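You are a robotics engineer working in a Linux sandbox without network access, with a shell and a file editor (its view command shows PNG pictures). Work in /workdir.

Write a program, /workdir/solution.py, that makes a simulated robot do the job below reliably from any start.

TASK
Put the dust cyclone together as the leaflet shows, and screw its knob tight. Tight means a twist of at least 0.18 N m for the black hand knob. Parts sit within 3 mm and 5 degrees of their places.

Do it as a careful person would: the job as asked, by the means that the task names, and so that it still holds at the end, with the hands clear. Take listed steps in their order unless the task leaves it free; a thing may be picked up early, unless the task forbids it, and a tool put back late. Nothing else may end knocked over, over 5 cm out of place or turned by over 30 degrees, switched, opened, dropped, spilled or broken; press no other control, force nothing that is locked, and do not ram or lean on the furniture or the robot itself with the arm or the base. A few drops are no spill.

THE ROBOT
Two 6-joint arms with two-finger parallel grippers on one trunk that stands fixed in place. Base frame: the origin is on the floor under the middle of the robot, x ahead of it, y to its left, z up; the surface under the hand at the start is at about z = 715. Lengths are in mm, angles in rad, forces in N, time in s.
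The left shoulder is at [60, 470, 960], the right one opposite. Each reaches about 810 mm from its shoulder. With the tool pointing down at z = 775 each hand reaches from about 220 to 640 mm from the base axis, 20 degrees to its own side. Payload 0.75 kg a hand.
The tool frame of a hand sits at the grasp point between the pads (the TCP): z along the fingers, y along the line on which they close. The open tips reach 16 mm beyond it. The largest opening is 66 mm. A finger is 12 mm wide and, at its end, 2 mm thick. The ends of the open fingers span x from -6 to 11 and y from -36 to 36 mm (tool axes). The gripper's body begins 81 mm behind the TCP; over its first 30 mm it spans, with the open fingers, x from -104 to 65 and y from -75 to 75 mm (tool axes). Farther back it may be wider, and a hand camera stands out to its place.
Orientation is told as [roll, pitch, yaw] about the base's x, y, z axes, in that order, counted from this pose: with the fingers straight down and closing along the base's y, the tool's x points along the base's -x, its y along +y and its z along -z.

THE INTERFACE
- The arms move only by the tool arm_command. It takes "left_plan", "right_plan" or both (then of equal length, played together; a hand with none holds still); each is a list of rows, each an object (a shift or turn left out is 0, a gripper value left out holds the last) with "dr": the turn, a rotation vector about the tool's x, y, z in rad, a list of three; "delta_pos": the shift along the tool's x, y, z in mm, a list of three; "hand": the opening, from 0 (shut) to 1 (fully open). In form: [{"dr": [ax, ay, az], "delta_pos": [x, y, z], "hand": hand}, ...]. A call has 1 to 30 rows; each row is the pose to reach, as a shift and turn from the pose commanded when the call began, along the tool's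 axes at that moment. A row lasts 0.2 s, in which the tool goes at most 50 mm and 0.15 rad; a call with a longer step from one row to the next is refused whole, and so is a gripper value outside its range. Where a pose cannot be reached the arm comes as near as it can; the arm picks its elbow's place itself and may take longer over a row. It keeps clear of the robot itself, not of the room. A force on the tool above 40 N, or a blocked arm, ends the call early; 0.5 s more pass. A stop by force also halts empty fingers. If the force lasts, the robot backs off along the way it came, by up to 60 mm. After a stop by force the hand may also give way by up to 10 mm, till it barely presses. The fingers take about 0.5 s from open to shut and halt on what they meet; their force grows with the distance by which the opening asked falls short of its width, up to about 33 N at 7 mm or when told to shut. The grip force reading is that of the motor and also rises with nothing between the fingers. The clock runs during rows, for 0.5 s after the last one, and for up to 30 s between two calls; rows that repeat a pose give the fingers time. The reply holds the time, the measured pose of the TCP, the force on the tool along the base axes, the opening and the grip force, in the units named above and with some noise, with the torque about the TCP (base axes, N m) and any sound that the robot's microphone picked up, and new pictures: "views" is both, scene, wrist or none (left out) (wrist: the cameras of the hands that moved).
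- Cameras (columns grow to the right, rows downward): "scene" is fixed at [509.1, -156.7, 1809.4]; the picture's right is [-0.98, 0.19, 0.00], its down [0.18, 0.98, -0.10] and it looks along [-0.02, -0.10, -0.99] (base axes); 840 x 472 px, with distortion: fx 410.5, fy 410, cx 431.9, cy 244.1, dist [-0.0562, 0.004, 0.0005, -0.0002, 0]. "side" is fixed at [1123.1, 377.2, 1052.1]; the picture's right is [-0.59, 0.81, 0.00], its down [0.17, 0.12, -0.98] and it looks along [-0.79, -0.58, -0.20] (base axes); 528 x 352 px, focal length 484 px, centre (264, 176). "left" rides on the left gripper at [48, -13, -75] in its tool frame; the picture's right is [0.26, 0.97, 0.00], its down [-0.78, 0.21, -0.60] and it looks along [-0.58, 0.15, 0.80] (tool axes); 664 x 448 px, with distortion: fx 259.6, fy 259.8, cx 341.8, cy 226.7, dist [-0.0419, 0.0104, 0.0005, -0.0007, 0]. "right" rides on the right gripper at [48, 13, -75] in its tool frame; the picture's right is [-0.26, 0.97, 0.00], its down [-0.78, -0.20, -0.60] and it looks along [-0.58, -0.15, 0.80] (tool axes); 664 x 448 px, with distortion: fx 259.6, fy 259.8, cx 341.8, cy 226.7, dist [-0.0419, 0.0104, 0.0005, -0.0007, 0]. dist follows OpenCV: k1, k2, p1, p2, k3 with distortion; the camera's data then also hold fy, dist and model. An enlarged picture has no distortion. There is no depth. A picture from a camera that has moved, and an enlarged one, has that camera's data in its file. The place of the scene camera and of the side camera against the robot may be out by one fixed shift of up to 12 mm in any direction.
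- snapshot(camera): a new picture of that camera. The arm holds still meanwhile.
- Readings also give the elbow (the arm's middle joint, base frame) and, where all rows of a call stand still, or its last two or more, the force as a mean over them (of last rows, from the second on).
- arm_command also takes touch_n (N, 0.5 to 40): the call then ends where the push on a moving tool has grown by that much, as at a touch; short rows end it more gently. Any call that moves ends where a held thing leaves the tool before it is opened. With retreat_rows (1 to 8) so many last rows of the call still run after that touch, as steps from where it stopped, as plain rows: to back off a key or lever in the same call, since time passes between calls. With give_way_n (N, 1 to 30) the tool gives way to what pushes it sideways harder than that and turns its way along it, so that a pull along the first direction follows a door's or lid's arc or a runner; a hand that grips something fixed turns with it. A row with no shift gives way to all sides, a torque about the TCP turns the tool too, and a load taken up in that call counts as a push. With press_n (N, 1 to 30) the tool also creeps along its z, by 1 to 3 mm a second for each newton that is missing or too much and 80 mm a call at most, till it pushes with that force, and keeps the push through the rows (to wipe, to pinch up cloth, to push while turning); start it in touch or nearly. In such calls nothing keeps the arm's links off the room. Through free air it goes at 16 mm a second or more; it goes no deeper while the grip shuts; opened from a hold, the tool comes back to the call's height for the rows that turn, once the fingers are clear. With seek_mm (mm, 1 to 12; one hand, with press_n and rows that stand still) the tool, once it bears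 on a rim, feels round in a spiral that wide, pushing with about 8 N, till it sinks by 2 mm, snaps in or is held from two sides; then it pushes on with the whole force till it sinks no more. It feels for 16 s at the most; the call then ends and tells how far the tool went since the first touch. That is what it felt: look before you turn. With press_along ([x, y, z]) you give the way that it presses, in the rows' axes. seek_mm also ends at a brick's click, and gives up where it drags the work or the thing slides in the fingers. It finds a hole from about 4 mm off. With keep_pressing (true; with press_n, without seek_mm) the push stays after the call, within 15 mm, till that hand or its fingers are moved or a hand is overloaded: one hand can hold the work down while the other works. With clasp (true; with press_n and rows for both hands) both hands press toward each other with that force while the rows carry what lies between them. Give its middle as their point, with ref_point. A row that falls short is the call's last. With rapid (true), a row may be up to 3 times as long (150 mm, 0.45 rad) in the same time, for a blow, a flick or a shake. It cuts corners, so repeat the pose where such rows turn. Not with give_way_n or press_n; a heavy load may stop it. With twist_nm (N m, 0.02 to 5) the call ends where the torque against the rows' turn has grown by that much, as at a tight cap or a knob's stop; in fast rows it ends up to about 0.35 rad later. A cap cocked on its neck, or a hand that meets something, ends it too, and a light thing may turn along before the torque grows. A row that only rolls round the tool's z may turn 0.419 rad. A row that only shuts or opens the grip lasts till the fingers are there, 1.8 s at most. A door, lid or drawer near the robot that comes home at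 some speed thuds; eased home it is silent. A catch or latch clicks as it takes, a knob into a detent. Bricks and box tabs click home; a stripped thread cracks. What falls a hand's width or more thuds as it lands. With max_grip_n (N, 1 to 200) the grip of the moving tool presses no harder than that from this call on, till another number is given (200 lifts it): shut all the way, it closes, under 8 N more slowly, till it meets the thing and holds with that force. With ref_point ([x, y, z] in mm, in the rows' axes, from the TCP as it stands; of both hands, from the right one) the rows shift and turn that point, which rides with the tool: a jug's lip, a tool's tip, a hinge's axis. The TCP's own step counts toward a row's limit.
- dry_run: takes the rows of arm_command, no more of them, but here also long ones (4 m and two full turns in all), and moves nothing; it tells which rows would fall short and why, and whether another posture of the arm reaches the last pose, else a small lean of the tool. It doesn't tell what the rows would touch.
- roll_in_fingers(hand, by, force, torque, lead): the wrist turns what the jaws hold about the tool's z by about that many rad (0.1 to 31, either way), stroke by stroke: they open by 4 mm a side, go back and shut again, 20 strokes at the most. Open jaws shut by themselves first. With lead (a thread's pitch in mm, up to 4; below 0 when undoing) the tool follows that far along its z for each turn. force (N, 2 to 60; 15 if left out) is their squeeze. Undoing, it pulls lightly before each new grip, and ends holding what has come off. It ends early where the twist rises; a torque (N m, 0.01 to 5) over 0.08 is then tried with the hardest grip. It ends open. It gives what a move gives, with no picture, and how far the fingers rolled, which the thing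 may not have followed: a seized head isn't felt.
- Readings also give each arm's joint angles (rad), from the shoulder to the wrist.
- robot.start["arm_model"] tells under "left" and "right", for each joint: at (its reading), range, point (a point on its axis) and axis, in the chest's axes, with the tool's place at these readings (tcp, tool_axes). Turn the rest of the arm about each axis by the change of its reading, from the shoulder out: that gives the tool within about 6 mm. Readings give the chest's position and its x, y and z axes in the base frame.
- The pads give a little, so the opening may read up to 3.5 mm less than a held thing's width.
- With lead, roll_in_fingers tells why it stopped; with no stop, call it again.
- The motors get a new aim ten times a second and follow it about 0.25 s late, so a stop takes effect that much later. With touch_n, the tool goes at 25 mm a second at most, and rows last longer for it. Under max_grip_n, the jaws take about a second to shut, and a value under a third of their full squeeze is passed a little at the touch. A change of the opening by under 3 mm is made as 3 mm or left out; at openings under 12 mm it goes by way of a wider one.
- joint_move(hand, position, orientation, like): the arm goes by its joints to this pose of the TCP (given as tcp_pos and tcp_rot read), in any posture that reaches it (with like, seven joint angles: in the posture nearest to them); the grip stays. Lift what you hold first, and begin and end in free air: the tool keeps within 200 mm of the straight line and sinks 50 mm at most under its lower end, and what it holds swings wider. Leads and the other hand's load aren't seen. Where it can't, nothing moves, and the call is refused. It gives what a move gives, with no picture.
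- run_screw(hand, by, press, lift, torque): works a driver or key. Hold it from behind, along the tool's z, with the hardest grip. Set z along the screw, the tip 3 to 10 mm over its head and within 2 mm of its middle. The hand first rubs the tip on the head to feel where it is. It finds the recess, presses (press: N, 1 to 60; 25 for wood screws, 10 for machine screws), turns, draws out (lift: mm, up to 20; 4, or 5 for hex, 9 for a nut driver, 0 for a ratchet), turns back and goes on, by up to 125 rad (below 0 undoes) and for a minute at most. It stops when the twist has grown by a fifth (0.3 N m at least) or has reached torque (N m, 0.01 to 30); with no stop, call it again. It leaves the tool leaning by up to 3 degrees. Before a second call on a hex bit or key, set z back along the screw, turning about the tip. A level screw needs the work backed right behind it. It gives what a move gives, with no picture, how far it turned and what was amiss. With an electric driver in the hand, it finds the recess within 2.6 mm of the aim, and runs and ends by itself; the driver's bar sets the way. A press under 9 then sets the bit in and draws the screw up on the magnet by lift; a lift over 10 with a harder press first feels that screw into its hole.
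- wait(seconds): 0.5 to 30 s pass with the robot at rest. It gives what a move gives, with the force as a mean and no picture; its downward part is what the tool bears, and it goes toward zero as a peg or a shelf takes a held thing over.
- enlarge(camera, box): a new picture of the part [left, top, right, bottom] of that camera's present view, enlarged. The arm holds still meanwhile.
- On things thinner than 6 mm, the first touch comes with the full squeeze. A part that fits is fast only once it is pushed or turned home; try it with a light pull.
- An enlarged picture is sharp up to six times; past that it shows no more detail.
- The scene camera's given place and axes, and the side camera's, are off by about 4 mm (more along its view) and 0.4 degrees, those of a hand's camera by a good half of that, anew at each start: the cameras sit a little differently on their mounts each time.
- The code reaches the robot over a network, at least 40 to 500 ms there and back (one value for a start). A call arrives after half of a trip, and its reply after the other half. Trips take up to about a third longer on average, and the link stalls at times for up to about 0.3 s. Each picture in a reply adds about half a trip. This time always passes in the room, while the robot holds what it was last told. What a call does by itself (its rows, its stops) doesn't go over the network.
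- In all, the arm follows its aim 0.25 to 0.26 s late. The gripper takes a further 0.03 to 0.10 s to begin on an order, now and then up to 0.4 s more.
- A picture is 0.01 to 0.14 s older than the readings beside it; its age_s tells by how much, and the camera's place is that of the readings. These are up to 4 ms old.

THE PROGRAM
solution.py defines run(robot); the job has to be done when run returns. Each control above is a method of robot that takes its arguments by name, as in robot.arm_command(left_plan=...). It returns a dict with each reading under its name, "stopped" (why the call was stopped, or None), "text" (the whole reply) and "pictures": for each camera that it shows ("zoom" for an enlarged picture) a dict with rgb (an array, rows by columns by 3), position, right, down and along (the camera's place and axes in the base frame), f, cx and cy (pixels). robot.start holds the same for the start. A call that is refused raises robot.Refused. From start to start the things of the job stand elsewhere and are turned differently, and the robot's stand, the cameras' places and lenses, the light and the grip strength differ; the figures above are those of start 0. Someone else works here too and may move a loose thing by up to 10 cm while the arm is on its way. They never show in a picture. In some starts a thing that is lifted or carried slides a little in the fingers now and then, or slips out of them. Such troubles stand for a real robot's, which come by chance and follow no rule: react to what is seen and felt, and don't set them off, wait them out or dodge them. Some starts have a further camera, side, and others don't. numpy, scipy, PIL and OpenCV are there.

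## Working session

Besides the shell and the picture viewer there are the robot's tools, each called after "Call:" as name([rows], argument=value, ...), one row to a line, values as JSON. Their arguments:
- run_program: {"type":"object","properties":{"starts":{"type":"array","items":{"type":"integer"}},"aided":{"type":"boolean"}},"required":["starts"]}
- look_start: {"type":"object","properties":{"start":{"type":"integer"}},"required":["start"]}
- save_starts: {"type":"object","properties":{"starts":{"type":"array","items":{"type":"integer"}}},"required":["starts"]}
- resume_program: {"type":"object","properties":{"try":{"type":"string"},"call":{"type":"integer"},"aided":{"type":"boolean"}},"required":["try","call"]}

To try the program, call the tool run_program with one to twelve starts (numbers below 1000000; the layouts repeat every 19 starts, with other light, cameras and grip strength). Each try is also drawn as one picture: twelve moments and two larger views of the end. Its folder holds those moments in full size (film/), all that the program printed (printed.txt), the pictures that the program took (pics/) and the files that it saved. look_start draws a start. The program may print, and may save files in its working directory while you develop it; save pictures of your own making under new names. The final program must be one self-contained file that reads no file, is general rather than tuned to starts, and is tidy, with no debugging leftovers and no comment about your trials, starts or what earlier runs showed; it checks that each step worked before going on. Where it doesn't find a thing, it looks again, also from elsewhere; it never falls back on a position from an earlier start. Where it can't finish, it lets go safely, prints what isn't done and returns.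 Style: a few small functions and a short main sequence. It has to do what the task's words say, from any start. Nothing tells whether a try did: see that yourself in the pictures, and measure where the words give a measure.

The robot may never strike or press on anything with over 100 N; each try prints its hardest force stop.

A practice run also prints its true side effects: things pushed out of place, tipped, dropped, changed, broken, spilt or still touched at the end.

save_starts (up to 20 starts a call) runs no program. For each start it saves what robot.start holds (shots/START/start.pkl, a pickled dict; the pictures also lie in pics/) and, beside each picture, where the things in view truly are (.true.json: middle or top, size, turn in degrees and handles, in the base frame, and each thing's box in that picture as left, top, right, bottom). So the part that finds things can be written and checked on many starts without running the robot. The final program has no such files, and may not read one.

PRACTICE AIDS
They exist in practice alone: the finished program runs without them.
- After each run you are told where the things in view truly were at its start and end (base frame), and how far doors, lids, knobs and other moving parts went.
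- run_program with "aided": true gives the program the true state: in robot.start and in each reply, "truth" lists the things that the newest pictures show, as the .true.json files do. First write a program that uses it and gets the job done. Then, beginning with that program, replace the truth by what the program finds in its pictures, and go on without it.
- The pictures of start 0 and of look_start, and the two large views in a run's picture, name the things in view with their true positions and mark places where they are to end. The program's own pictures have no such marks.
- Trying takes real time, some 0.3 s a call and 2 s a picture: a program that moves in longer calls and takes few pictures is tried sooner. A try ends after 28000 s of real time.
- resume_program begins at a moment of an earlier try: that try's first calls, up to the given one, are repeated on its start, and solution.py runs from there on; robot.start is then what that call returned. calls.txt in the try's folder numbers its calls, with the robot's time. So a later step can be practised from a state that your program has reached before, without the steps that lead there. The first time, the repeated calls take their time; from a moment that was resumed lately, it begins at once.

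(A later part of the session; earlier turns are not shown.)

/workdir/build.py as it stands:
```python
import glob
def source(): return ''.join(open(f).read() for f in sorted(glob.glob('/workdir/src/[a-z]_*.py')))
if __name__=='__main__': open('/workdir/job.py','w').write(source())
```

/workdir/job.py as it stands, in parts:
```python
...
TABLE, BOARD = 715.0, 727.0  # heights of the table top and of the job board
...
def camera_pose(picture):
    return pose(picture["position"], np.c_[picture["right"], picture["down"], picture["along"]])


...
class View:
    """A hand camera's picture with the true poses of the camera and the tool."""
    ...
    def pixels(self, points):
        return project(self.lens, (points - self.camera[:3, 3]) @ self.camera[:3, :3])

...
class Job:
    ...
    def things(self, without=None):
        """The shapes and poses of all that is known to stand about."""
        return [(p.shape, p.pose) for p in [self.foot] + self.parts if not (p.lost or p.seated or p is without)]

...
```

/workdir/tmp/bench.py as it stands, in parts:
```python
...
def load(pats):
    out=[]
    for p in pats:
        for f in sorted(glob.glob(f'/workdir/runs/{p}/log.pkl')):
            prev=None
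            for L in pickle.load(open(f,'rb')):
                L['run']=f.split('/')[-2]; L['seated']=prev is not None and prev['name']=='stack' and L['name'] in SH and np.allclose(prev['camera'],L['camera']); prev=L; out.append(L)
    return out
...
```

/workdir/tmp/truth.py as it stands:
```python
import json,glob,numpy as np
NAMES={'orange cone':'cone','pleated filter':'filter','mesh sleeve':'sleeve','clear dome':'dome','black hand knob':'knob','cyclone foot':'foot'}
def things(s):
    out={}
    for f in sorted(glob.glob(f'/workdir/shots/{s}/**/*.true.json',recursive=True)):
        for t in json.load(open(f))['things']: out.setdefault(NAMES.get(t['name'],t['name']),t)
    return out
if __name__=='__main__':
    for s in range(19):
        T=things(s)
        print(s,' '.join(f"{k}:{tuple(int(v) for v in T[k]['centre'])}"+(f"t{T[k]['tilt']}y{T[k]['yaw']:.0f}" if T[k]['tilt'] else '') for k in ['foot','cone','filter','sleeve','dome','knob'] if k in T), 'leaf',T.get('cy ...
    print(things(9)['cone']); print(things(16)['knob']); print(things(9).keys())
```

```bash
cd /workdir; cat src/f_*.py src/g_*.py
```

```text
# ---------------------------------------------------------------- the job

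CARRY = BOARD + 185  # the height at which a part's underside, or an empty hand, travels
LOOKOUTS = [(-60, -110), (30, -110), (-60, 130), (30, 130), (-130, 230), (90, 230), (90, -40), (-130, -170)]
SLANTS = np.array([.6, .85, 1, 1.2])  # how far the hand may lean to stand a part up
TWIST = .27  # N m to which the knob is tightened, well over the .18 that is asked
STROKE = 2.6  # how far the wrist rolls to either side
PITCH, LOOSE = 1.25, 127.7  # the thread's pitch; the knob's height when it is just clear of the dome


class Job:
    def __init__(self, robot):
        self.robot = robot
        self.arms = [Arm(robot, "left"), Arm(robot, "right")]
        self.arm = self.arms[0]  # the one at work
        self.parts, self.foot = make_parts(), Part("foot", FOOT)
        self.middle = np.array([400, 0, BOARD])  # of the work place; the foot's place once that is known

    def park(self, arm):
        if not arm.parked:
            arm.travel(pose(arm.shoulder + [330, arm.sign * 90, 110], np.pi * Y), CARRY + 70, 30)
            arm.parked = True

    def use(self, arm):
        """Sets an arm to work, with the other one out of its way."""
        self.park(self.arms[arm is self.arms[0]])
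        self.arm, arm.parked = arm, False
        return arm

    def things(self, without=None):
        """The shapes and poses of all that is known to stand about."""
        return [(p.shape, p.pose) for p in [self.foot] + self.parts if not (p.lost or p.seated or p is without)]

    # finding things

    def look_down(self, place, swing):
        """A wide view of a place from the arm on that side, with the known things left out."""
        arm = self.use(self.arms[int(place[1] < self.middle[1])])
        target = self.middle + np.clip(place - self.middle, [-130, -170, 0], [90, 230, 0])
        tilt = np.clip((target[0] - 300) / 380 - .24, -.3, .3)
        arm.travel(view_pose(arm, target, 380, tilt, swing * arm.sign), CARRY, 30)
        view = arm.look()
        for shape, T in self.things():
            view.hide(shape.rims(T))
        if not self.foot.lost:
            view.hide(self.middle + list(itertools.product(*SPOUT.T)))
        return view

    def spot(self, view, part, tilts):
        """Takes a part as found if it shows in this wide view and an enlarged one bears it out."""
        x, y, level = self.middle
        slack = 13 if self.arm.sightings else 46
        best, sway = (LIKELY, .1) if part is self.foot else (SEEN, .4)
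        for T in candidates(view, part, tilts, [(x - 190, x + 140), (y - 300, y + 360)], level - 6):
            if best < SURE:
                quality, T = recognise(self.arm.look(part.shape, T, 20), part.shape, T, 12, sway)
                if quality > best and view.may_show(part, T) and abs(part.shape.lowest(T) - level + 8) < slack:
                    part.pose, part.lost, best = T, False, quality
        if not part.lost:
            view.hide(part.shape.rims(part.pose))

    def find(self, parts):
        """Looks for lost parts from one place after another. At first they are taken to be standing."""
        near = [part.pose[:3, 3] for part in parts if part.pose is not None]
        places = [self.middle + [x, y, 0] for x, y in LOOKOUTS]
        looks = [(place, -.5, False) for place in places[:4] if not near]
        looks += [(place, swing, True) for swing in (-.5, .2) for place in near + places]
        for place, swing, fallen in looks:
            if any(part.lost for part in parts):
                view = self.look_down(place, swing)
                for part in filter(lambda p: p.lost, parts):
                    self.spot(view, part, (0, *part.rests) if fallen else (0,))
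        if any(part.lost for part in parts):
            raise Failure("not found: " + ", ".join(part.name for part in parts if part.lost))

    def calibrate(self, arm):
        """Views the foot from several sides to learn where the arm truly is."""
        for tilt, swing in ((.15, 0), (.45, .6), (.45, -.6), (0, 0), (.3, .3), (.3, -.3)):
            if len(arm.sightings) < 4:
                self.use(arm).travel(view_pose(arm, apply(self.foot.pose, 60 * Z), 260, tilt, swing), CARRY + 10, 15)
                reach, sway = (20, .04) if arm.sightings else (55, .1)
                quality, T = locate(arm.look(FOOT, self.foot.pose, reach + 5), FOOT, self.foot.pose, reach, sway)
                if quality > SEEN:
                    arm.sightings.append((arm.joints, between(arm.pose, T)))
                    self.foot.pose = calibrate(self.arms)
                    self.middle = self.foot.pose[:3, 3]
        if len(arm.sightings) < 3:
            self.foot.lost = True
            raise Trouble(f"the {arm.side} hand's camera does not make out the foot")

    def survey(self):
        self.find([self.foot])
        for arm in self.arms[::-1]:
            self.calibrate(arm)
        self.find(self.parts)
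        return True

    def sight(self, part, reach):
        """Takes a thing's pose anew as the arm sees it in its present posture, which cancels the arm's errors."""
        view = self.arm.look(part.shape, part.pose, reach + 8)
        quality = 0
        if part is self.foot:
            quality, T = locate(view, part.shape, pose(part.pose[:3, 3]), reach, upright=True)
        if quality < LIKELY:
            quality, T = recognise(view, part.shape, part.pose, reach, .1 if part is self.foot else .4)
        part.lost = quality < (FAINT if part is self.foot or part.seated else LIKELY)
        if part.lost:
            raise Trouble(f"the {part.name} is no longer where it was")
        part.pose = T

    def in_hand(self):
        """Measures the held part's pose in the tool frame."""
        arm, part = self.arm, self.arm.part
        view = arm.look(part.shape, arm.pose @ arm.held, 16)
        found = locate(view, part.shape, view.tool @ arm.held, 4)
        if found[0] < SURE:
            found = max(found, locate(view, part.shape, view.tool @ arm.held, 14, .3), key=lambda f: f[0])
        if found[0] < FAINT or not arm.holds():
            raise Trouble(f"the {part.name} does not sit in the hand")
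        arm.held = between(view.tool, found[1])

    def follow_stack(self):
        """Takes the stack's place anew where enough of it shows past the held part."""
        arm, foot = self.arm, self.foot
        view = arm.look(foot.shape, foot.pose, 10)
        view.hide(arm.part.shape.rims(view.tool @ arm.held))
        quality, T = locate(view, foot.shape, foot.pose, 6, upright=True)
        if quality > SURE and len(view.outline(foot.shape, T)[0]) > 70:
            foot.pose = T

    def over_foot(self, part):
        return np.hypot(*apply(between(self.foot.pose, part.pose), part.shape.height / 2 * Z)[:2]) < 50

    def is_seated(self, part):
        """Looks at the stack, if need be from two places. A part that sits askew on it gets that pose."""
        arm, seat = self.arm, self.foot.pose @ pose(part.seat * Z)
        for again in (False, True):
            if again:
                arm.travel(view_pose(arm, apply(self.foot.pose, 90 * Z), 220, .3), CARRY + 10, 15)
            view = arm.look(part.stack, self.foot.pose, 25)
            quality, part.pose = locate(view, part.shape, seat, 8)
            x, y, z = between(seat, part.pose)[:3, 3]
            if quality > LIKELY and np.hypot(x, y) < 9 and -10 < z < 3.5 and lean(between(seat, part.pose)) < .07:
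                part.lost = False
                return True
        quality, part.pose = max((recognise(view, part.shape, pose(up * Z) @ seat, 25) for up in range(0, 110, 22)),
                                 key=lambda f: f[0])
        part.lost = quality < SEEN
        return False

    # planning

    def plan(self, part):
        """The arm for a part and its tool poses at the pick and on the post. The last is None if the part has to be
        stood up and gripped anew first."""
        room, direct, by_stages = Room(self.middle, self.things(part)), [], []
        seat = self.foot.pose @ pose(part.release * Z)
        tilts = np.radians([5, -5, 15, 25, *range(-150, 160, 10)])
        for arm, tilt, lower in itertools.product(self.arms, tilts, (0, 5) if lean(part.pose) > 2 else (0,)):
            hold = grasp(part.grip - lower, tilt)
            cost, there = best_hold(arm, room, part, part.pose, hold, lambda T: approach(arm, T))
            by_stages.append((cost + (tilt / .5 - .2) ** 2, arm, there, None))
            if -.55 < tilt < .72:
                more, here = best_hold(arm, room, part, seat, hold, lambda T: [T, pose((150 - part.release) * Z) @ T])
                direct.append((cost + more + (tilt / .3) ** 2, arm, there, here))
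        for plans, limit in ((direct, 12), (by_stages, np.inf)):
            cost, *plan = min(plans, key=lambda p: p[0])
            if cost < limit:
                return plan
        part.lost = True
        raise Trouble(f"no hand reaches the {part.name}")

    def free_place(self):
        """A tool pose that puts the held part on a free place of the board, as near upright as it can."""
        arm, part = self.arm, self.arm.part
        room, plans = Room(self.middle, self.things()), []
        tilt = np.arctan2(-arm.held[0, 2], -arm.held[2, 2])
        for x, y in itertools.product((-105, -65, -25, 15), (-215, -165, -115, 115, 165, 215)):
            T = pose(self.middle + [x, y, 0])
            space = min(shape.distance(between(S, T)[:3, 3] + 10 * Z) for shape, S in room.things) - part.shape.radius
            for slant in np.unique(np.clip(tilt, -SLANTS, SLANTS)) if space > 15 else ():
                cost, tool = best_hold(arm, room, part, T, grasp(part.grip, slant), lambda S: approach(arm, S))
                plans.append((cost + 10 * abs(tilt - slant) + 30 / space + np.exp((250 - T[0, 3]) / 15), tool))
        cost, tool = min(plans, key=lambda p: p[0], default=(np.inf, None))
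        if cost == np.inf:
            raise Failure(f"there is no free place for the {part.name}")
        return pose((self.middle[2] - part.shape.lowest(tool @ arm.held)) * Z) @ tool

    # handling

    def pick(self, part, tool):
        arm, planned, hold = self.arm, part.pose, between(part.pose, tool)
        arm.travel(tool @ pose(-60 * Z), CARRY)
        arm.fingers(part.width + 16)
        for reach, back, within in ((15, 26, 2), (5, 0, 1.5)):
            self.sight(part, reach)
            if np.linalg.norm(part.pose[:3, 2] - planned[:3, 2]) > .15:
                raise Trouble(f"the {part.name} lies otherwise than it seemed")
            if arm.move(aligned(part.pose, planned) @ hold @ pose(-back * Z), within, speed=8, tries=4) > 6:
                raise Trouble(f"the hand does not get to the {part.name}")
        arm.fingers(0)
        arm.part, arm.held, part.lost = part, between(arm.pose, part.pose), True
        if not arm.holds():
            raise Trouble(f"the fingers missed the {part.name}")
        arm.step(pose(40 * Z) @ arm.pose, 10)
        self.in_hand()

    def release(self, rise):
        arm = self.arm
        arm.fingers(arm.part.width + 9)
        arm.part.pose, arm.part = arm.pose @ arm.held, None
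        arm.step(arm.within_reach(pose(rise * Z) @ arm.pose, REACH + 2), 10)

    def set_down(self):
        arm, part, tool = self.arm, self.arm.part, self.free_place()
        arm.travel(pose(25 * Z) @ tool, CARRY + part.shape.height + 10)
        self.in_hand()
        tool = pose((self.middle[2] - part.shape.lowest(tool @ arm.held)) * Z) @ tool
        arm.move(pose(6 * Z) @ tool, 2, speed=6, tries=3)
        arm.step(pose(-1 * Z) @ tool, 3)
        self.release(50)
        part.lost = lean(part.pose) > .1

    def place(self, facing):
        """Lowers the held part onto the stack. Where it meets a rim it is lifted and tried a little aside."""
        arm, part = self.arm, self.arm.part

        def tool(height, aside=np.zeros(3)):
            return aligned(self.foot.pose @ pose(height * Z + aside), facing @ arm.held) @ np.linalg.inv(arm.held)

        def mouth():
            return apply(between(self.foot.pose, arm.pose @ arm.held), part.mouth * Z) - part.mouth * Z

        arm.travel(arm.within_reach(tool(165), REACH), tool(CARRY - BOARD)[2, 3])
        self.in_hand()
        stray = np.zeros(3)
        for k in range(12):
            aside = .55 * np.sqrt(max(k - 1, 0)) * np.array([np.cos(2.4 * k), np.sin(2.4 * k), 0])
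            arm.move(tool(part.narrow + 5, aside - stray), .8, apply(arm.held, part.mouth * Z), 8, 10)
            arm.step(tool(part.narrow - 6, aside - stray), 3)
            landed = mouth()
            if landed[2] > part.narrow - 4:
                arm.step(tool(part.narrow - 7, aside), 3)
            self.in_hand()
            print("peck", k, aside, landed, mouth())  # DEBUG
            if mouth()[2] < part.narrow - 3:
                break
            stray += .5 * (landed - aside) * [1, 1, 0]
            arm.step(pose(9 * Z) @ arm.pose, 5)
            self.follow_stack()
        else:
            raise Trouble(f"the {part.name} does not go onto the stack")
        for _ in range(7):
            if mouth()[2] > part.release + 2.5:
                arm.step(tool(max(mouth()[2] - 25, part.release), aside), 6)
        print("end", mouth())  # DEBUG
        self.release(max(25, 150 - part.release - part.grip))

    def let_go(self):
        """Puts down what the hand still holds after a mishap, and draws the open hand up."""
        arm = self.arm
        if arm.holds():
            arm.rise(arm.pose[2, 3] + self.middle[2] + 165 - arm.part.shape.lowest(arm.pose @ arm.held))
            self.set_down()
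        elif arm.part:
            self.release(0)
        if arm.width < OPEN - 5:
            arm.fingers(OPEN)
        arm.rise(CARRY)

    def install(self, part):
        """Tells whether a part is in its seat; if it is not, takes it a step on its way there."""
        if not part.seated and self.over_foot(part) and self.is_seated(part):
            part.seated, self.foot.shape = True, part.stack
        self.find([self.foot])
        if part.seated:
            return True
        self.find([part])
        arm, there, here = self.plan(part)
        print(part.name, arm.side, np.degrees([lean(part.pose), np.pi - lean(there), np.pi - lean(here) if here is not None else -1]))  # DEBUG
        self.use(arm)
        if here is not None and not self.over_foot(part):
            arm.travel(pose((max(part.narrow + 5, 160 - part.grip) - part.release) * Z) @ here, CARRY)
            self.sight(self.foot, 10)
        self.pick(part, there)
        if here is None:
            self.set_down()
        else:
            self.place(here)
        return False

    # screwing

    def hover(self, knob):
        """Measures the stack and the knob from above, in one posture; tells how high the knob is on the post."""
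        self.arm.travel(from_above(self.arm, apply(self.foot.pose, 177 * Z)), self.middle[2] + 175)
        self.sight(self.foot, 10)
        knob.pose, knob.seated = self.foot.pose @ pose(131 * Z), False
        self.sight(knob, 10)
        knob.seated = True
        print("knob at", between(self.foot.pose, knob.pose)[:3, 3], np.degrees(lean(self.foot.pose)).round(1))  # DEBUG
        return between(self.foot.pose, knob.pose)[2, 3]

    def pinch(self, knob, angle, force):
        """Rolls the open hand back, sets its axis on the knob's and grips; tells the friction of that roll."""
        arm = self.arm
        arm.roll(-angle)
        friction = -arm.twist
        for _ in range(3):
            self.sight(knob, 8)
            nudge = np.clip((self.foot.pose - knob.pose)[:2, 3], -1, 1)  # back toward where the foot stood
            tool = aligned(from_above(arm, knob.pose[:3, 3] + [*nudge, 10]), arm.pose)
            if np.linalg.norm((tool - arm.pose)[:3, 3] * [1, 1, .5]) < 2:
                break
            arm.move(tool, 1, np.zeros(3), tries=3)
        print("stroke", round(angle, 2), between(self.foot.pose, knob.pose)[:3, 3], np.degrees(lean(knob.pose)).round(1), "lean", round(180 - np.degrees(lean(arm.pose)), 1), "in tool", between(arm.pose, knob.pose)[:3, 3], round(friction, 2))  # DEBUG
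        arm.fingers(0, force)
        if abs(arm.width - knob.width) > 4:
            raise Trouble("the fingers missed the knob")
        return max(friction, .08)

    def spin_down(self, knob):
        """Runs the knob down with a grip too light to rock the stack, till it nearly bears or the grip slips."""
        height = self.hover(knob)
        for _ in range(12):
            stroke = min(STROKE, (height - LOOSE) * np.pi / PITCH)
            if stroke < .4:
                return
            self.pinch(knob, stroke, 4)
            try:
                self.arm.roll(stroke)
            except Trouble:
                print("slipped")  # DEBUG
                return
            finally:
                self.arm.fingers(knob.width + 13)
            height = (height + between(self.foot.pose, knob.pose)[2, 3]) / 2 - stroke * PITCH / np.pi

    def tighten(self, knob):
        """One short stroke in small steps with the hardest grip; tells whether the knob came to bear the twist."""
        arm, wanted, twists = self.arm, self.pinch(knob, .4, 200) + TWIST, [0]
        for angle in np.arange(-.36, .45, .04):
            arm.roll(angle)
            twists.append(arm.twist)
            print("  twist", round(angle, 2), round(arm.twist, 2), arm.width)  # DEBUG
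            if np.mean(twists[-2:]) > wanted:
                break
        arm.fingers(knob.width + 13)
        return np.mean(twists[-2:]) > wanted

    def screw(self, knob):
        """Tells whether the knob has been brought to lie tight on the dome."""
        self.use(min(self.arms, key=lambda a: np.linalg.norm(a.shoulder - self.middle))).fingers(knob.width + 13)
        self.spin_down(knob)
        return any(self.tighten(knob) for _ in range(14)) and self.hover(knob) < 129.5

    def fasten(self, knob):
        return self.install(knob) and self.screw(knob)

    def persist(self, step, *arguments):
        """Repeats a step, each time with a free hand, till it reports success."""
        for _ in range(14):
            try:
                self.let_go()
                if step(*arguments):
                    return
            except (Trouble, self.robot.Refused) as trouble:
                print(f"Trying again: {trouble}.")
        raise Failure("too many attempts")

    def withdraw(self):
        self.let_go()
        for arm in self.arms:
            self.park(arm)
        return True


def run(robot):
    job = Job(robot)
    *stacked, knob = job.parts
    steps = [("find the parts", job.survey),
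             *[(f"put the {part.name} on", job.install, part) for part in stacked],
             ("put the knob on and screw it tight", job.fasten, knob),
             ("draw the hands clear", job.withdraw)]
    try:
        while steps:
            job.persist(*steps[0][1:])
            steps.pop(0)
        print("The cyclone is put together and its knob is tight.")
    except Failure as failure:
        print(f"Stopped: {failure}. Not done: {', '.join(name for name, *_ in steps)}.")
        with contextlib.suppress(Failure):
            job.persist(job.withdraw)
```

```bash
cd /workdir; cat dev.py hooks.py brief.sh sm.sh ed.py; cat tmp/falltest.py tmp/plantest.py
```

```text
import sys,os,time,traceback; sys.path.insert(0,'/workdir')
import hooks
from job import *
CP=None
DROP=None
def run(robot):
    sys.stdout=open('out.txt','w',buffering=1)
    hooks.install()
    if DROP: hooks.drops(DROP,robot)
    try:
        if CP: J=hooks.restore(robot,CP)
        else:
            R=hooks.Counted(robot); J=Job(R)
            J.persist(J.survey)
        for p in J.parts[:4]:
            if not p.seated: J.persist(J.install,p)
        J.persist(J.install if DROP else J.fasten,J.parts[4])
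        J.persist(J.withdraw)
        print('DONE')
    except Exception as e:
        traceback.print_exc(file=sys.stdout); print(repr(e),file=sys.__stdout__)
    finally: hooks.save()
"dev logging around job.py"
import numpy as np, cv2, pickle, time, job
from job import *
np.set_printoptions(suppress=True,precision=1,linewidth=200)
NAMES={'orange cone':'cone','pleated filter':'filter','mesh sleeve':'sleeve','clear dome':'dome','black hand knob':'knob','cyclone foot':'foot'}
TRUE={}; LOG=[]; N=[0]; DEPTH=[0]
def name(shape):
    for k in 'FOOT CONE FILTER SLEEVE DOME KNOB'.split():
        if shape is getattr(job,k): return k.lower()
    return 'stack'
def overlay(view,shape,T,text=''):
    im=np.uint8(view.rgb[...,::-1]).copy()
    for u in view.outline(shape,T)[1]: cv2.circle(im,(int(u[0]*16),int(u[1]*16)),20,(0,255,0),-1,cv2.LINE_AA,4)
    cv2.putText(im,text,(5,25),0,.8,(0,255,255),2)
    return im
def tilt(T): return np.degrees(T[:2,2])
def record(view,name,**k):
    if view.lens['rgb'].dtype!=np.uint8: view.lens['rgb']=np.uint8(view.lens['rgb']+.5)
    LOG.append(dict(n=N[0],name=name,lens=view.lens,camera=view.camera,tool=view.tool,width=getattr(view,'width',None),**k))
def view_of(L): return View(L['lens'],L['camera'],L['tool'],L['width'])
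def install(verbose=True):
    def logged(f,tag):
        def g(view,shape,T,*a,**k):
            DEPTH[0]+=1; t0=time.time()
            try: q,S=f(view,shape,T,*a,**k)
            finally: DEPTH[0]-=1
            if DEPTH[0]: return q,S
            N[0]+=1
            print(f'  [{N[0]}] {tag} {name(shape)} q={q:.2f} at',S[:3,3],'tilt',tilt(S),'moved',S[:3,3]-T[:3,3],'in tool',between(view.tool,S)[:3,3],f'{time.time()-t0:.1f}s',*([('true',TRUE[name(shape)]['centre'],TRUE[name(shape)]['tilt'])] if name(shape) in TRUE else []))
            cv2.imwrite(f'o{N[0]:03d}.jpg',overlay(view,shape,S,f'{N[0]} {name(shape)} {q:.2f}'))
            record(view,name(shape),T0=T,T=S,q=q,sections=len(shape.sections))
            return q,S
        return g
    job.locate=logged(job.locate,'locate'); job.recognise=logged(job.recognise,'recog')
    _cand=job.candidates
    def candidates(view,shape,turns,*a):
        t0=time.time(); C=_cand(view,shape,turns,*a); print('  candidates',shape.name,len(turns),[T[:3,3].round().tolist() for T in C],f'{time.time()-t0:.1f}s')
        if not any(L['lens'] is view.lens for L in LOG[-30:]): record(view,'survey',foot=pose((a[0][0][0]+190,a[0][1][0]+300,a[1])))
        return C
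    job.candidates=candidates
    _init=View.__init__
    def init(self,picture,camera,tool,width=None):
        _init(self,picture,camera,tool,width); self.width=width
    View.__init__=init
    _move=Arm.move
    def move(self,goal,within=4.0,point=GRIP,*a,**k):
        n=getattr(self,'calls',0)
        r=_move(self,goal,within,point,*a,**k)
        if verbose: print(f'  move {self.side} to',goal[:3,3],f'within {within} miss',apply(self.pose,point)-apply(goal,point),'calls',self.calls-n,'t',self.reply['clock'])
        return r
    Arm.move=move
    _command=Arm.command
    def command(self,*a,**o):
        self.calls=getattr(self,'calls',0)+1
        _command(self,*a,**o)
    Arm.command=command
    _fingers=Arm.fingers
    def fingers(self,*a,**k):
        _fingers(self,*a,**k)
        if a[0]==0: print('  fingers',a,self.width,self.reply[self.side+'_finger_force'],'t',self.reply['clock'])
    Arm.fingers=fingers
    _let=Job.let_go
    def let_go(self):
        checkpoint(self,''); _let(self)
    Job.let_go=let_go
    _cal=job.calibrate
    def calibrate(arms):
        F=_cal(arms)
        res=[[(between(F,a.forward(q+a.offsets)@s)@[0,0,100,1])[:3]-[0,0,100] for q,s in a.sightings] for a in arms]
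        print('  calib foot',F[:3,3],[np.degrees(a.offsets) for a in arms],'res',[np.abs(r).max(0) if r else None for r in res])
        return F
    job.calibrate=calibrate
def truth(robot):
    return {NAMES.get(t['name'],t['name']):t for t in robot.start['truth']}
def save(): pickle.dump(LOG,open('log.pkl','wb'))
class Counted:
    def __init__(s,robot,n=0): s._r=robot; s.n=n; s.start=robot.start; s.Refused=robot.Refused
    def __getattr__(s,k):
        f=getattr(s._r,k)
        def g(**a):
            s.n+=1; r=f(**a)
            if k in ('enlarge','snapshot') and r.get('truth'): TRUE.update({NAMES.get(t['name'],t['name']):t for t in r['truth']})
            return r
        return g
NCP=[0]
def shape_name(s): return next((k for k in 'FOOT CONE FILTER SLEEVE DOME KNOB CLOSED'.split() if s is getattr(job,k)),None)
class Pk(pickle.Pickler):
    def persistent_id(self,o):
        if isinstance(o,Counted): return 'robot'
        if isinstance(o,Shape): return shape_name(o)
def checkpoint(J,tag):
    n=J.robot.n
    for a in J.arms: a.reply={k:v for k,v in a.reply.items() if k!='pictures'}
    Pk(open(f'cp_{n}.pkl','wb')).dump((n,J)); print('CHECKPOINT',tag,'call',n,'t',max(a.reply['clock'] for a in J.arms))
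def restore(robot,path):
    import glob
    R=Counted(robot)
    class Up(pickle.Unpickler):
        def persistent_load(self,k): return R if k=='robot' else getattr(job,k)
    R.n,J=Up(open(glob.glob('/workdir/runs/'+path)[0],'rb')).load()
    for p,f in zip(J.parts,make_parts()):
        for k in 'stack width grip mouth narrow release seat rests redness lightest'.split(): setattr(p,k,getattr(f,k))
        if p.seated: J.foot.shape=p.stack
    return J
def drops(names,robot):
    "test only: opens the fingers once for each named part, part-way up"
    todo=set(names); rng=np.random.default_rng(int(abs(robot.start['left_tcp_pos'][0])*10)); _place=Job.place
    def place(self,facing):
        arm=self.arm
        if arm.part.name in todo:
            todo.discard(arm.part.name); h=rng.uniform(20,110)
            a=rng.uniform(0,6.3); t=np.radians(rng.uniform(15,40))
            for _ in range(30):
                G=arm.within_reach(turned(pose(h*Z)@arm.pose,t*np.array([np.cos(a),np.sin(a),0]),arm.pose[:3,3]+h*Z),585)
                if arm.strain(G)<5 and lean(G)>2.3: break
                a=rng.uniform(0,6.3)
            arm.step(arm.within_reach(pose(h*Z)@arm.pose,590),20)
            arm.step(G,20)
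            print('DROP',arm.part.name,'from',round(arm.part.shape.lowest(arm.pose@arm.held)-BOARD),'tilt',round(np.degrees(lean(arm.pose@arm.held))))
            arm.fingers(OPEN)
            raise Trouble('dropped')
        _place(self,facing)
    Job.place=place
#!/bin/bash
for d in /workdir/runs/$1*; do echo "== $(basename $d)"; awk '
/^(cone|filter|sleeve|dome|knob) (left|right)/{printf "%s-%s%s ",$1,substr($2,1,1),(($3+0>3||substr($3,2)+0>3)?"(tilt)":"")}
/^peck/{n++} /^end/{printf "p%d ",n; n=0}
/^Trying/{printf "\n   !%s\n",substr($0,14,110)} /^slipped/{printf "SLIP "}
/^knob at/{printf "H%s ",$(NF-1)} /^stroke/{if($2=="0.4"){t++; tw=""} else s++}
/^  twist/{tw=tw" "$3} /^DONE|Error|Failure/{printf "spin%d tight%d %s\n   twist:%s\n",s,t,$0,tw}' $d/out.txt; done
#!/bin/bash
for d in /workdir/runs/$1*; do echo "== $(basename $d)"; grep -v '^  ' $d/out.txt | sed 's/CHECKPOINT  call/@/' | cut -c1-${2:-170} | awk '/^@/{printf "%s ",$0; next}{print}'; done
def edit(p,*pairs):
    p='/workdir/src/'+p; s=open(p).read()
    for a,b in pairs:
        if isinstance(a,tuple):
            i=s.index(a[0]); j=s.index(a[1],i) if a[1] else len(s); s=s[:i]+b+s[j:]
        else:
            assert s.count(a)==1,(p,a,s.count(a)); s=s.replace(a,b)
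    open(p,'w').write(s)
import sys,pickle,time,collections; sys.path.insert(0,'/workdir'); sys.path.insert(0,'/workdir/tmp')
from job import *
from truth import things
from multiprocessing import Pool
class R: pass
np.set_printoptions(suppress=True,precision=0)
CASES=[('cone',73),('cone',180),('filter',90),('sleeve',90),('dome',90),('dome',180),('knob',49),('knob',90),('knob',180)]
def one(s):
    rng=np.random.default_rng(s); res=[]
    r=R(); r.start=pickle.load(open(f'shots/{s}/start.pkl','rb')); J=Job(r); th=things(s)
    J.foot.pose=pose(np.r_[np.add(th['foot']['centre'][:2],[19.5,0]),BOARD]); J.middle=J.foot.pose[:3,3]; J.foot.lost=False
    for name,t in CASES:
        J.foot.shape=FOOT; before=True
        for p in J.parts:
            p.lost=False; p.pose=pose(np.r_[th[p.name]['centre'][:2],BOARD])
            if p.name==name: part=p; before=False
            p.seated=before
            if before: J.foot.shape=p.stack
        p=part
        for _ in range(50):
            a=rng.uniform(0,2*np.pi); c=p.pose[:3,3]+30*np.array([np.cos(a),np.sin(a),0])*(t<170)+rng.normal(0,6,3)
            T=pose(c,np.radians(t)*np.array([-np.sin(a),np.cos(a),0]))@pose(-p.shape.height/2*Z,rng.uniform(0,6)*Z)
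            rel=c-J.middle; level=BOARD if -144<rel[0]<67 and abs(rel[1])<270 else TABLE
            T=pose((level-p.shape.lowest(T))*Z)@T
            if min(sh.distance(apply(np.linalg.inv(S),p.shape.rims(T))).min() for sh,S in J.things(p))>3 and rel[0]<85: break
        p.pose=T; way=[]
        try:
            for stage in range(4):
                arm,there,here=J.plan(p)
                way.append(f'{arm.side[0]}{180-np.degrees(lean(there)):.0f}')
                if here is not None: way.append('ok'); break
                J.arm=arm; arm.part=p; p.lost=True; arm.held=between(there,p.pose); S=J.free_place()@arm.held; arm.part=None
                left=np.degrees(lean(S)); way.append(f'>{left:.0f}')
                rest=0 if left<{'cone':33,'filter':38,'sleeve':42,'dome':40,'knob':38}[name] else {'cone':73,'knob':49 if left<70 else 90}.get(name,90)
                ax=unit(np.cross(Z,S[:3,2])+1e-9); mid=apply(S,p.shape.height/2*Z)
                T=pose(mid,np.radians(rest)*ax)@pose(-p.shape.height/2*Z); p.pose=pose((BOARD-p.shape.lowest(T))*Z)@T; p.lost=False
        except (Failure,Trouble) as e: way.append('FAIL '+str(e)[:8])
        res.append((name,t,s,round(np.degrees(a)),rel[:2].round().tolist(),' '.join(way)))
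    return res
if __name__=='__main__':
    t0=time.time(); res=sum(Pool(2).map(one,range(19)),[])
    for name,t in CASES:
        rs=[r for r in res if r[:2]==(name,t)]
        print(name,t,'ok',sum(r[-1].endswith('ok') for r in rs),'of',len(rs),'direct',sum(r[-1].endswith('ok') and '>' not in r[-1] for r in rs))
        if '-v' in sys.argv:
            for r in rs:
                if not r[-1].endswith('ok') or '-a' in sys.argv: print('     ',*r[2:])
    print(time.time()-t0)
import sys,pickle,time; sys.path.insert(0,'/workdir'); sys.path.insert(0,'/workdir/tmp')
from job import *
from truth import things
class R: pass
np.set_printoptions(suppress=True,precision=0)
LEAN={(9,'cone'):(73,0),(13,'cone'):(73,85),(11,'cone'):(25,0),(14,'filter'):(25,0),(16,'knob'):(90,0),(18,'knob'):(13,0)}
for s in [int(a) for a in sys.argv[1:]] or range(19):
    r=R(); r.start=pickle.load(open(f'shots/{s}/start.pkl','rb')); J=Job(r); th=things(s)
    J.foot.pose=pose(np.r_[np.add(th['foot']['centre'][:2],[19.5,0]),BOARD]); J.middle=J.foot.pose[:3,3]; J.foot.lost=False
    for p in J.parts:
        t,a=np.radians(LEAN.get((s,p.name),(0,0)))
        p.lost=False; p.pose=pose(th[p.name]['centre'],t*np.array([-np.sin(a),np.cos(a),0]))@pose(-p.shape.height/2*Z)
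    out=[]; t0=time.time()
    for p in list(J.parts):
        try:
            arm,there,here=J.plan(p)
            if here is None:
                J.arm=arm; arm.part=p; p.lost=True; arm.held=between(there,p.pose); T=J.free_place(); out.append(f'{p.name}:RELAY {arm.side[0]} pick lean {180-np.degrees(lean(there)):.0f} to {T[:3,3]} lean {180-np.degrees(lean(T)):.0f} residual {np.degrees(lean(T@arm.held)):.0f} q{arm.inverse(T)*57.3}')
                p.pose=pose(np.r_[(T@arm.held)[:2,3],BOARD]); arm,there,here=J.plan(p)
            out.append(f'{p.name[:3]}:{arm.side[0]} {180-np.degrees(lean(there)):.0f}/{180-np.degrees(lean(here)):.0f}')
        except (Failure,Trouble) as e: out.append(p.name+':'+str(e))
        p.seated=True; J.foot.shape=p.stack
    print(s,out,f'{time.time()-t0:.1f}')
```

```bash
cd /workdir; ls runs | tail -30; ls runs/034*93* | grep -v '^o[0-9]\|^cp_' | head -20; d=$(ls -d runs/034* | head -1); ls $d | grep -v '^o[0-9]\|^cp_'; cat $d/printed.txt | tail -30
```

```text
031_start52
031_start54
032_start63
032_start66
032_start70
032_start73
033_start0
033_start10
033_start7
034_start77
034_start78
034_start79
034_start80
034_start81
034_start84
034_start87
034_start88
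034_start90
034_start91
034_start93
034_start94
035_start0
036_start0
036_start12
036_start17
036_start2
036_start3
036_start4
036_start7
036_start8
calls.txt
film
film.png
log.pkl
out.txt
pics
printed.txt
solution.py
calls.txt
film
film.png
log.pkl
out.txt
pics
printed.txt
solution.py
```

View /workdir/runs/034_start93/film.png

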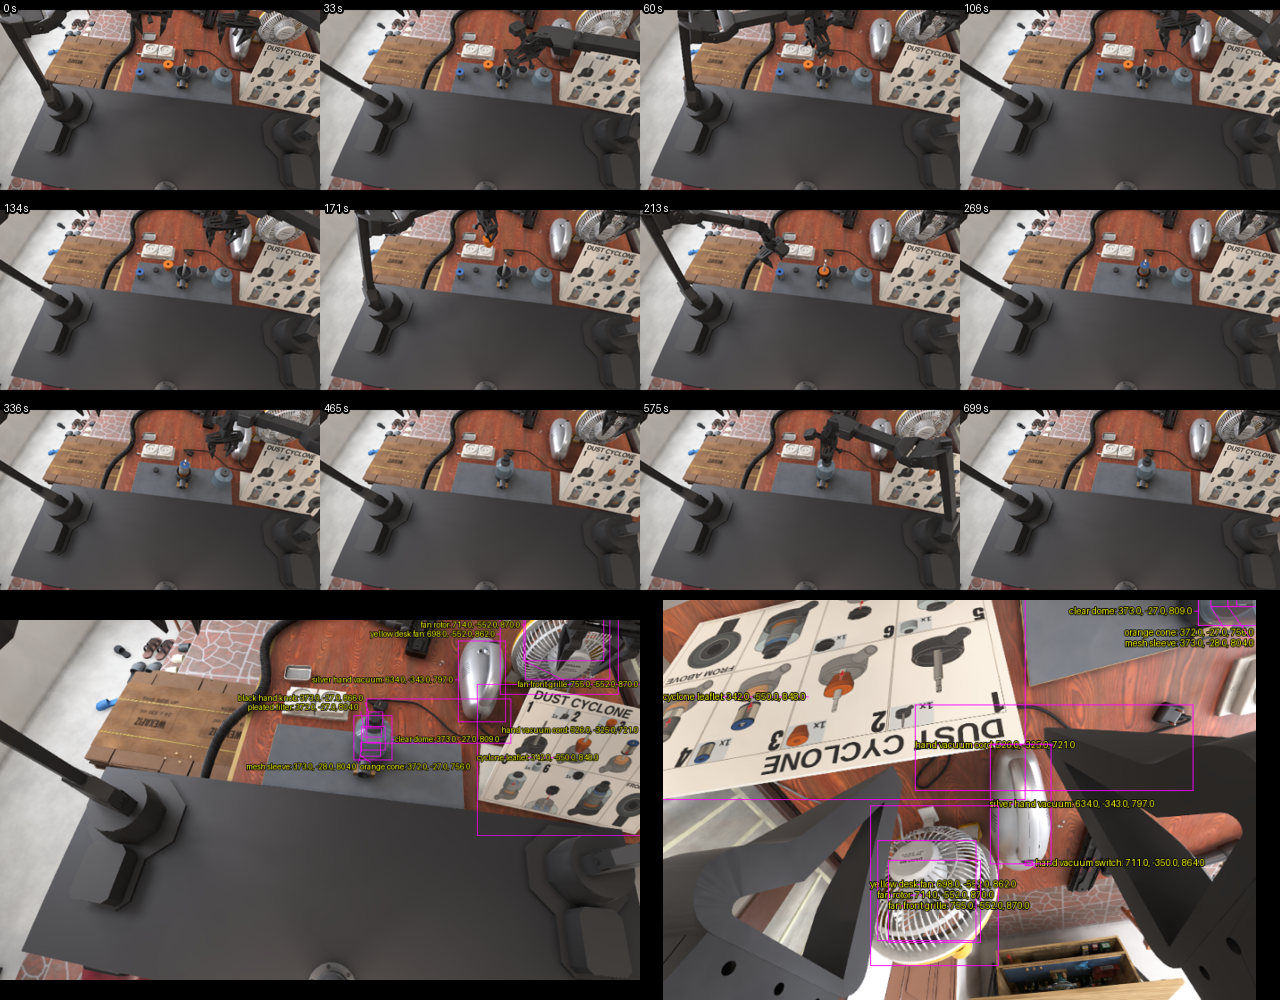

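```bash
cd /workdir; ls runs/034_start93/film; tail -12 runs/034_start93/calls.txt | cut -c1-250; ./brief.sh 034
```

```text
00_0s.png
01_33s.png
02_60s.png
03_106s.png
04_134s.png
05_171s.png
06_213s.png
07_269s.png
08_336s.png
09_465s.png
10_575s.png
11_699s.png
464 683.3 s arm_command
465 684.6 s arm_command
466 685.7 s arm_command
467 687.2 s arm_command
468 688.2 s arm_command
469 688.4 s enlarge
470 688.9 s enlarge
471 690.8 s arm_command
472 692.3 s arm_command
473 697.0 s arm_command
474 698.5 s arm_command
475 699.4 s arm_command
== 034_start77
cone-l 
   ! the left arm was stopped in row 5 (left hand): the held thing left the tool.
cone-l 
   ! the cone is no longer where it was.
cone-l(tilt) 
   ! the cone lies otherwise than it seemed.
cone-l 
   ! the left arm was stopped in row 6 (left hand): the held thing left the tool.

   ! no hand reaches the cone.

   ! no hand reaches the cone.

   ! no hand reaches the cone.

   ! no hand reaches the cone.
cone-l cone-l p1 filter-l p1 sleeve-l p1 dome-r p1 knob-l p1 H134.4] SLIP H] spin10 tight1 DONE
   twist: 0.23 0.23 0.31 0.35 0.37 0.38
== 034_start78
cone-l p1 filter-l p1 sleeve-r p1 dome-r p1 knob-l p1 H133.8] H126.8] spin7 tight4 DONE
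   twist: 0.09 0.11 0.16 0.16 0.19 0.22 0.25 0.26 0.31 0.38 0.36 0.38 0.34 0.36 0.29 0.27 0.25 0.31 0.38
== 034_start79
cone-l p1 filter-l p1 sleeve-r p1 dome-r p1 knob-r p2 H134.4] H126.9] spin9 tight1 DONE
   twist: 0.13 0.18 0.21 0.24 0.25 0.21 0.22 0.27 0.27 0.39
== 034_start80
cone-r p1 filter-l p1 sleeve-r p1 dome-r p1 knob-r p1 H134.4] H127.1] spin7 tight3 DONE
   twist: 0.1 0.12 0.08 0.13 0.15 0.08 0.13 0.16 0.13 0.14 0.14 0.15 0.23 0.23 0.17 0.27 0.29 0.32 0.35 0.4
== 034_start81
cone-l p1 filter-l p1 sleeve-r p2 dome-r p1 knob-l p1 H134.5] H127.8] spin7 tight3 DONE
   twist: 0.16 0.17 0.16 0.2 0.23 0.13 0.2 0.13 0.24 0.26 0.31 0.26 0.32 0.42
== 034_start84
cone-r p1 filter-r p1 sleeve-r p1 dome-r p1 knob-l p1 H134.7] H] spin7 tight5 DONE
   twist: 0.08 0.08 0.08 0.08 0.09 0.09 0.1 0.12 0.14 0.18 0.18 0.23 0.2 0.32 0.27 0.3 0.42
== 034_start87
cone-l(tilt) p1 filter-l p1 sleeve-r 
   ! the sleeve is no longer where it was.
sleeve-r p1 dome-r p1 knob-l p1 H134.2] H127.2] spin7 tight5 DONE
   twist: 0.17 0.15 0.12 0.18 0.23 0.25 0.26 0.25 0.2 0.3 0.37 0.41
== 034_start88
cone-r p1 filter-l p1 sleeve-r p1 dome-r p1 knob-l p1 H] H126.8] spin7 tight8 DONE
   twist: 0.08 0.17 0.23 0.27 0.31 0.31 0.36 0.36 0.36 0.29 0.29 0.26 0.35 0.4
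== 034_start90
cone-l 
   ! the cone is no longer where it was.
cone-l p1 filter-l(tilt) p1 sleeve-r p1 dome-r p1 knob-l p1 H134.1] H] spin7 tight7 DONE
   twist: 0.34 0.36 0.4
== 034_start91
cone-r 
   ! the cone is no longer where it was.
cone-l p1 filter-l p1 sleeve-r p1 dome-r p1 knob-l p1 H134.2] H127.2] spin7 tight6 DONE
   twist: 0.2 0.26 0.29 0.37 0.35 0.41
== 034_start93
cone-l p1 filter-l p1 sleeve-r p1 dome-r p1 knob-l p1 H134.5] H127.3] spin7 tight5 DONE
   twist: 0.24 0.3 0.32 0.33 0.35 0.38 0.39
== 034_start94
cone-l p1 filter-l p1 sleeve-l p1 dome-r p1 knob-l(tilt) p1 H134.5] H126.6] spin7 tight5 DONE
   twist: 0.1 0.1 0.13 0.15 0.13 0.15 0.17 0.18 0.17 0.21 0.27 0.28 0.28 0.28 0.25 0.2 0.27 0.35 0.35 0.39
```

```bash
cd /workdir; cat > tmp/sock.py <<'E'
import sys,pickle; sys.path.insert(0,'/workdir'); sys.path.insert(0,'/workdir/tmp')
from job import *
from truth import things
ims=[]
for s in (0,3,5,9,12,16):
    st=pickle.load(open(f'shots/{s}/start.pkl','rb')); th=things(s)
    f=np.r_[np.add(th['foot']['centre'][:2],[19.5,0]),BOARD]
    best=None
    for side in ('scene',):
        p=st['pictures'][side]; v=View(p,camera_pose(p),np.eye(4))
        k=5; c=v.pixels(f+[90,0,0]); l,t=int(c[0]-110),int(max(0,c[1]-60))
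        im=cv2.resize(np.ascontiguousarray(p['rgb'][t:t+120,l:l+220,::-1]),None,fx=k*.6,fy=k*.6,interpolation=cv2.INTER_CUBIC)
        for x in (67,108,150,200):
            for y in (-250,-50,0,50,100,200):
                u=(v.pixels(f+[x,y,10])-[l,t]+.5)*k*.6; cv2.circle(im,(int(u[0]),int(u[1])),2,(0,255,0),-1)
        ims.append(im)
cv2.imwrite('tmp/a.png',np.vstack([np.hstack(ims[i:i+2]) for i in (0,2,4)]))
E
python3 build.py; python3 tmp/sock.py
```

```text
(no output)
```

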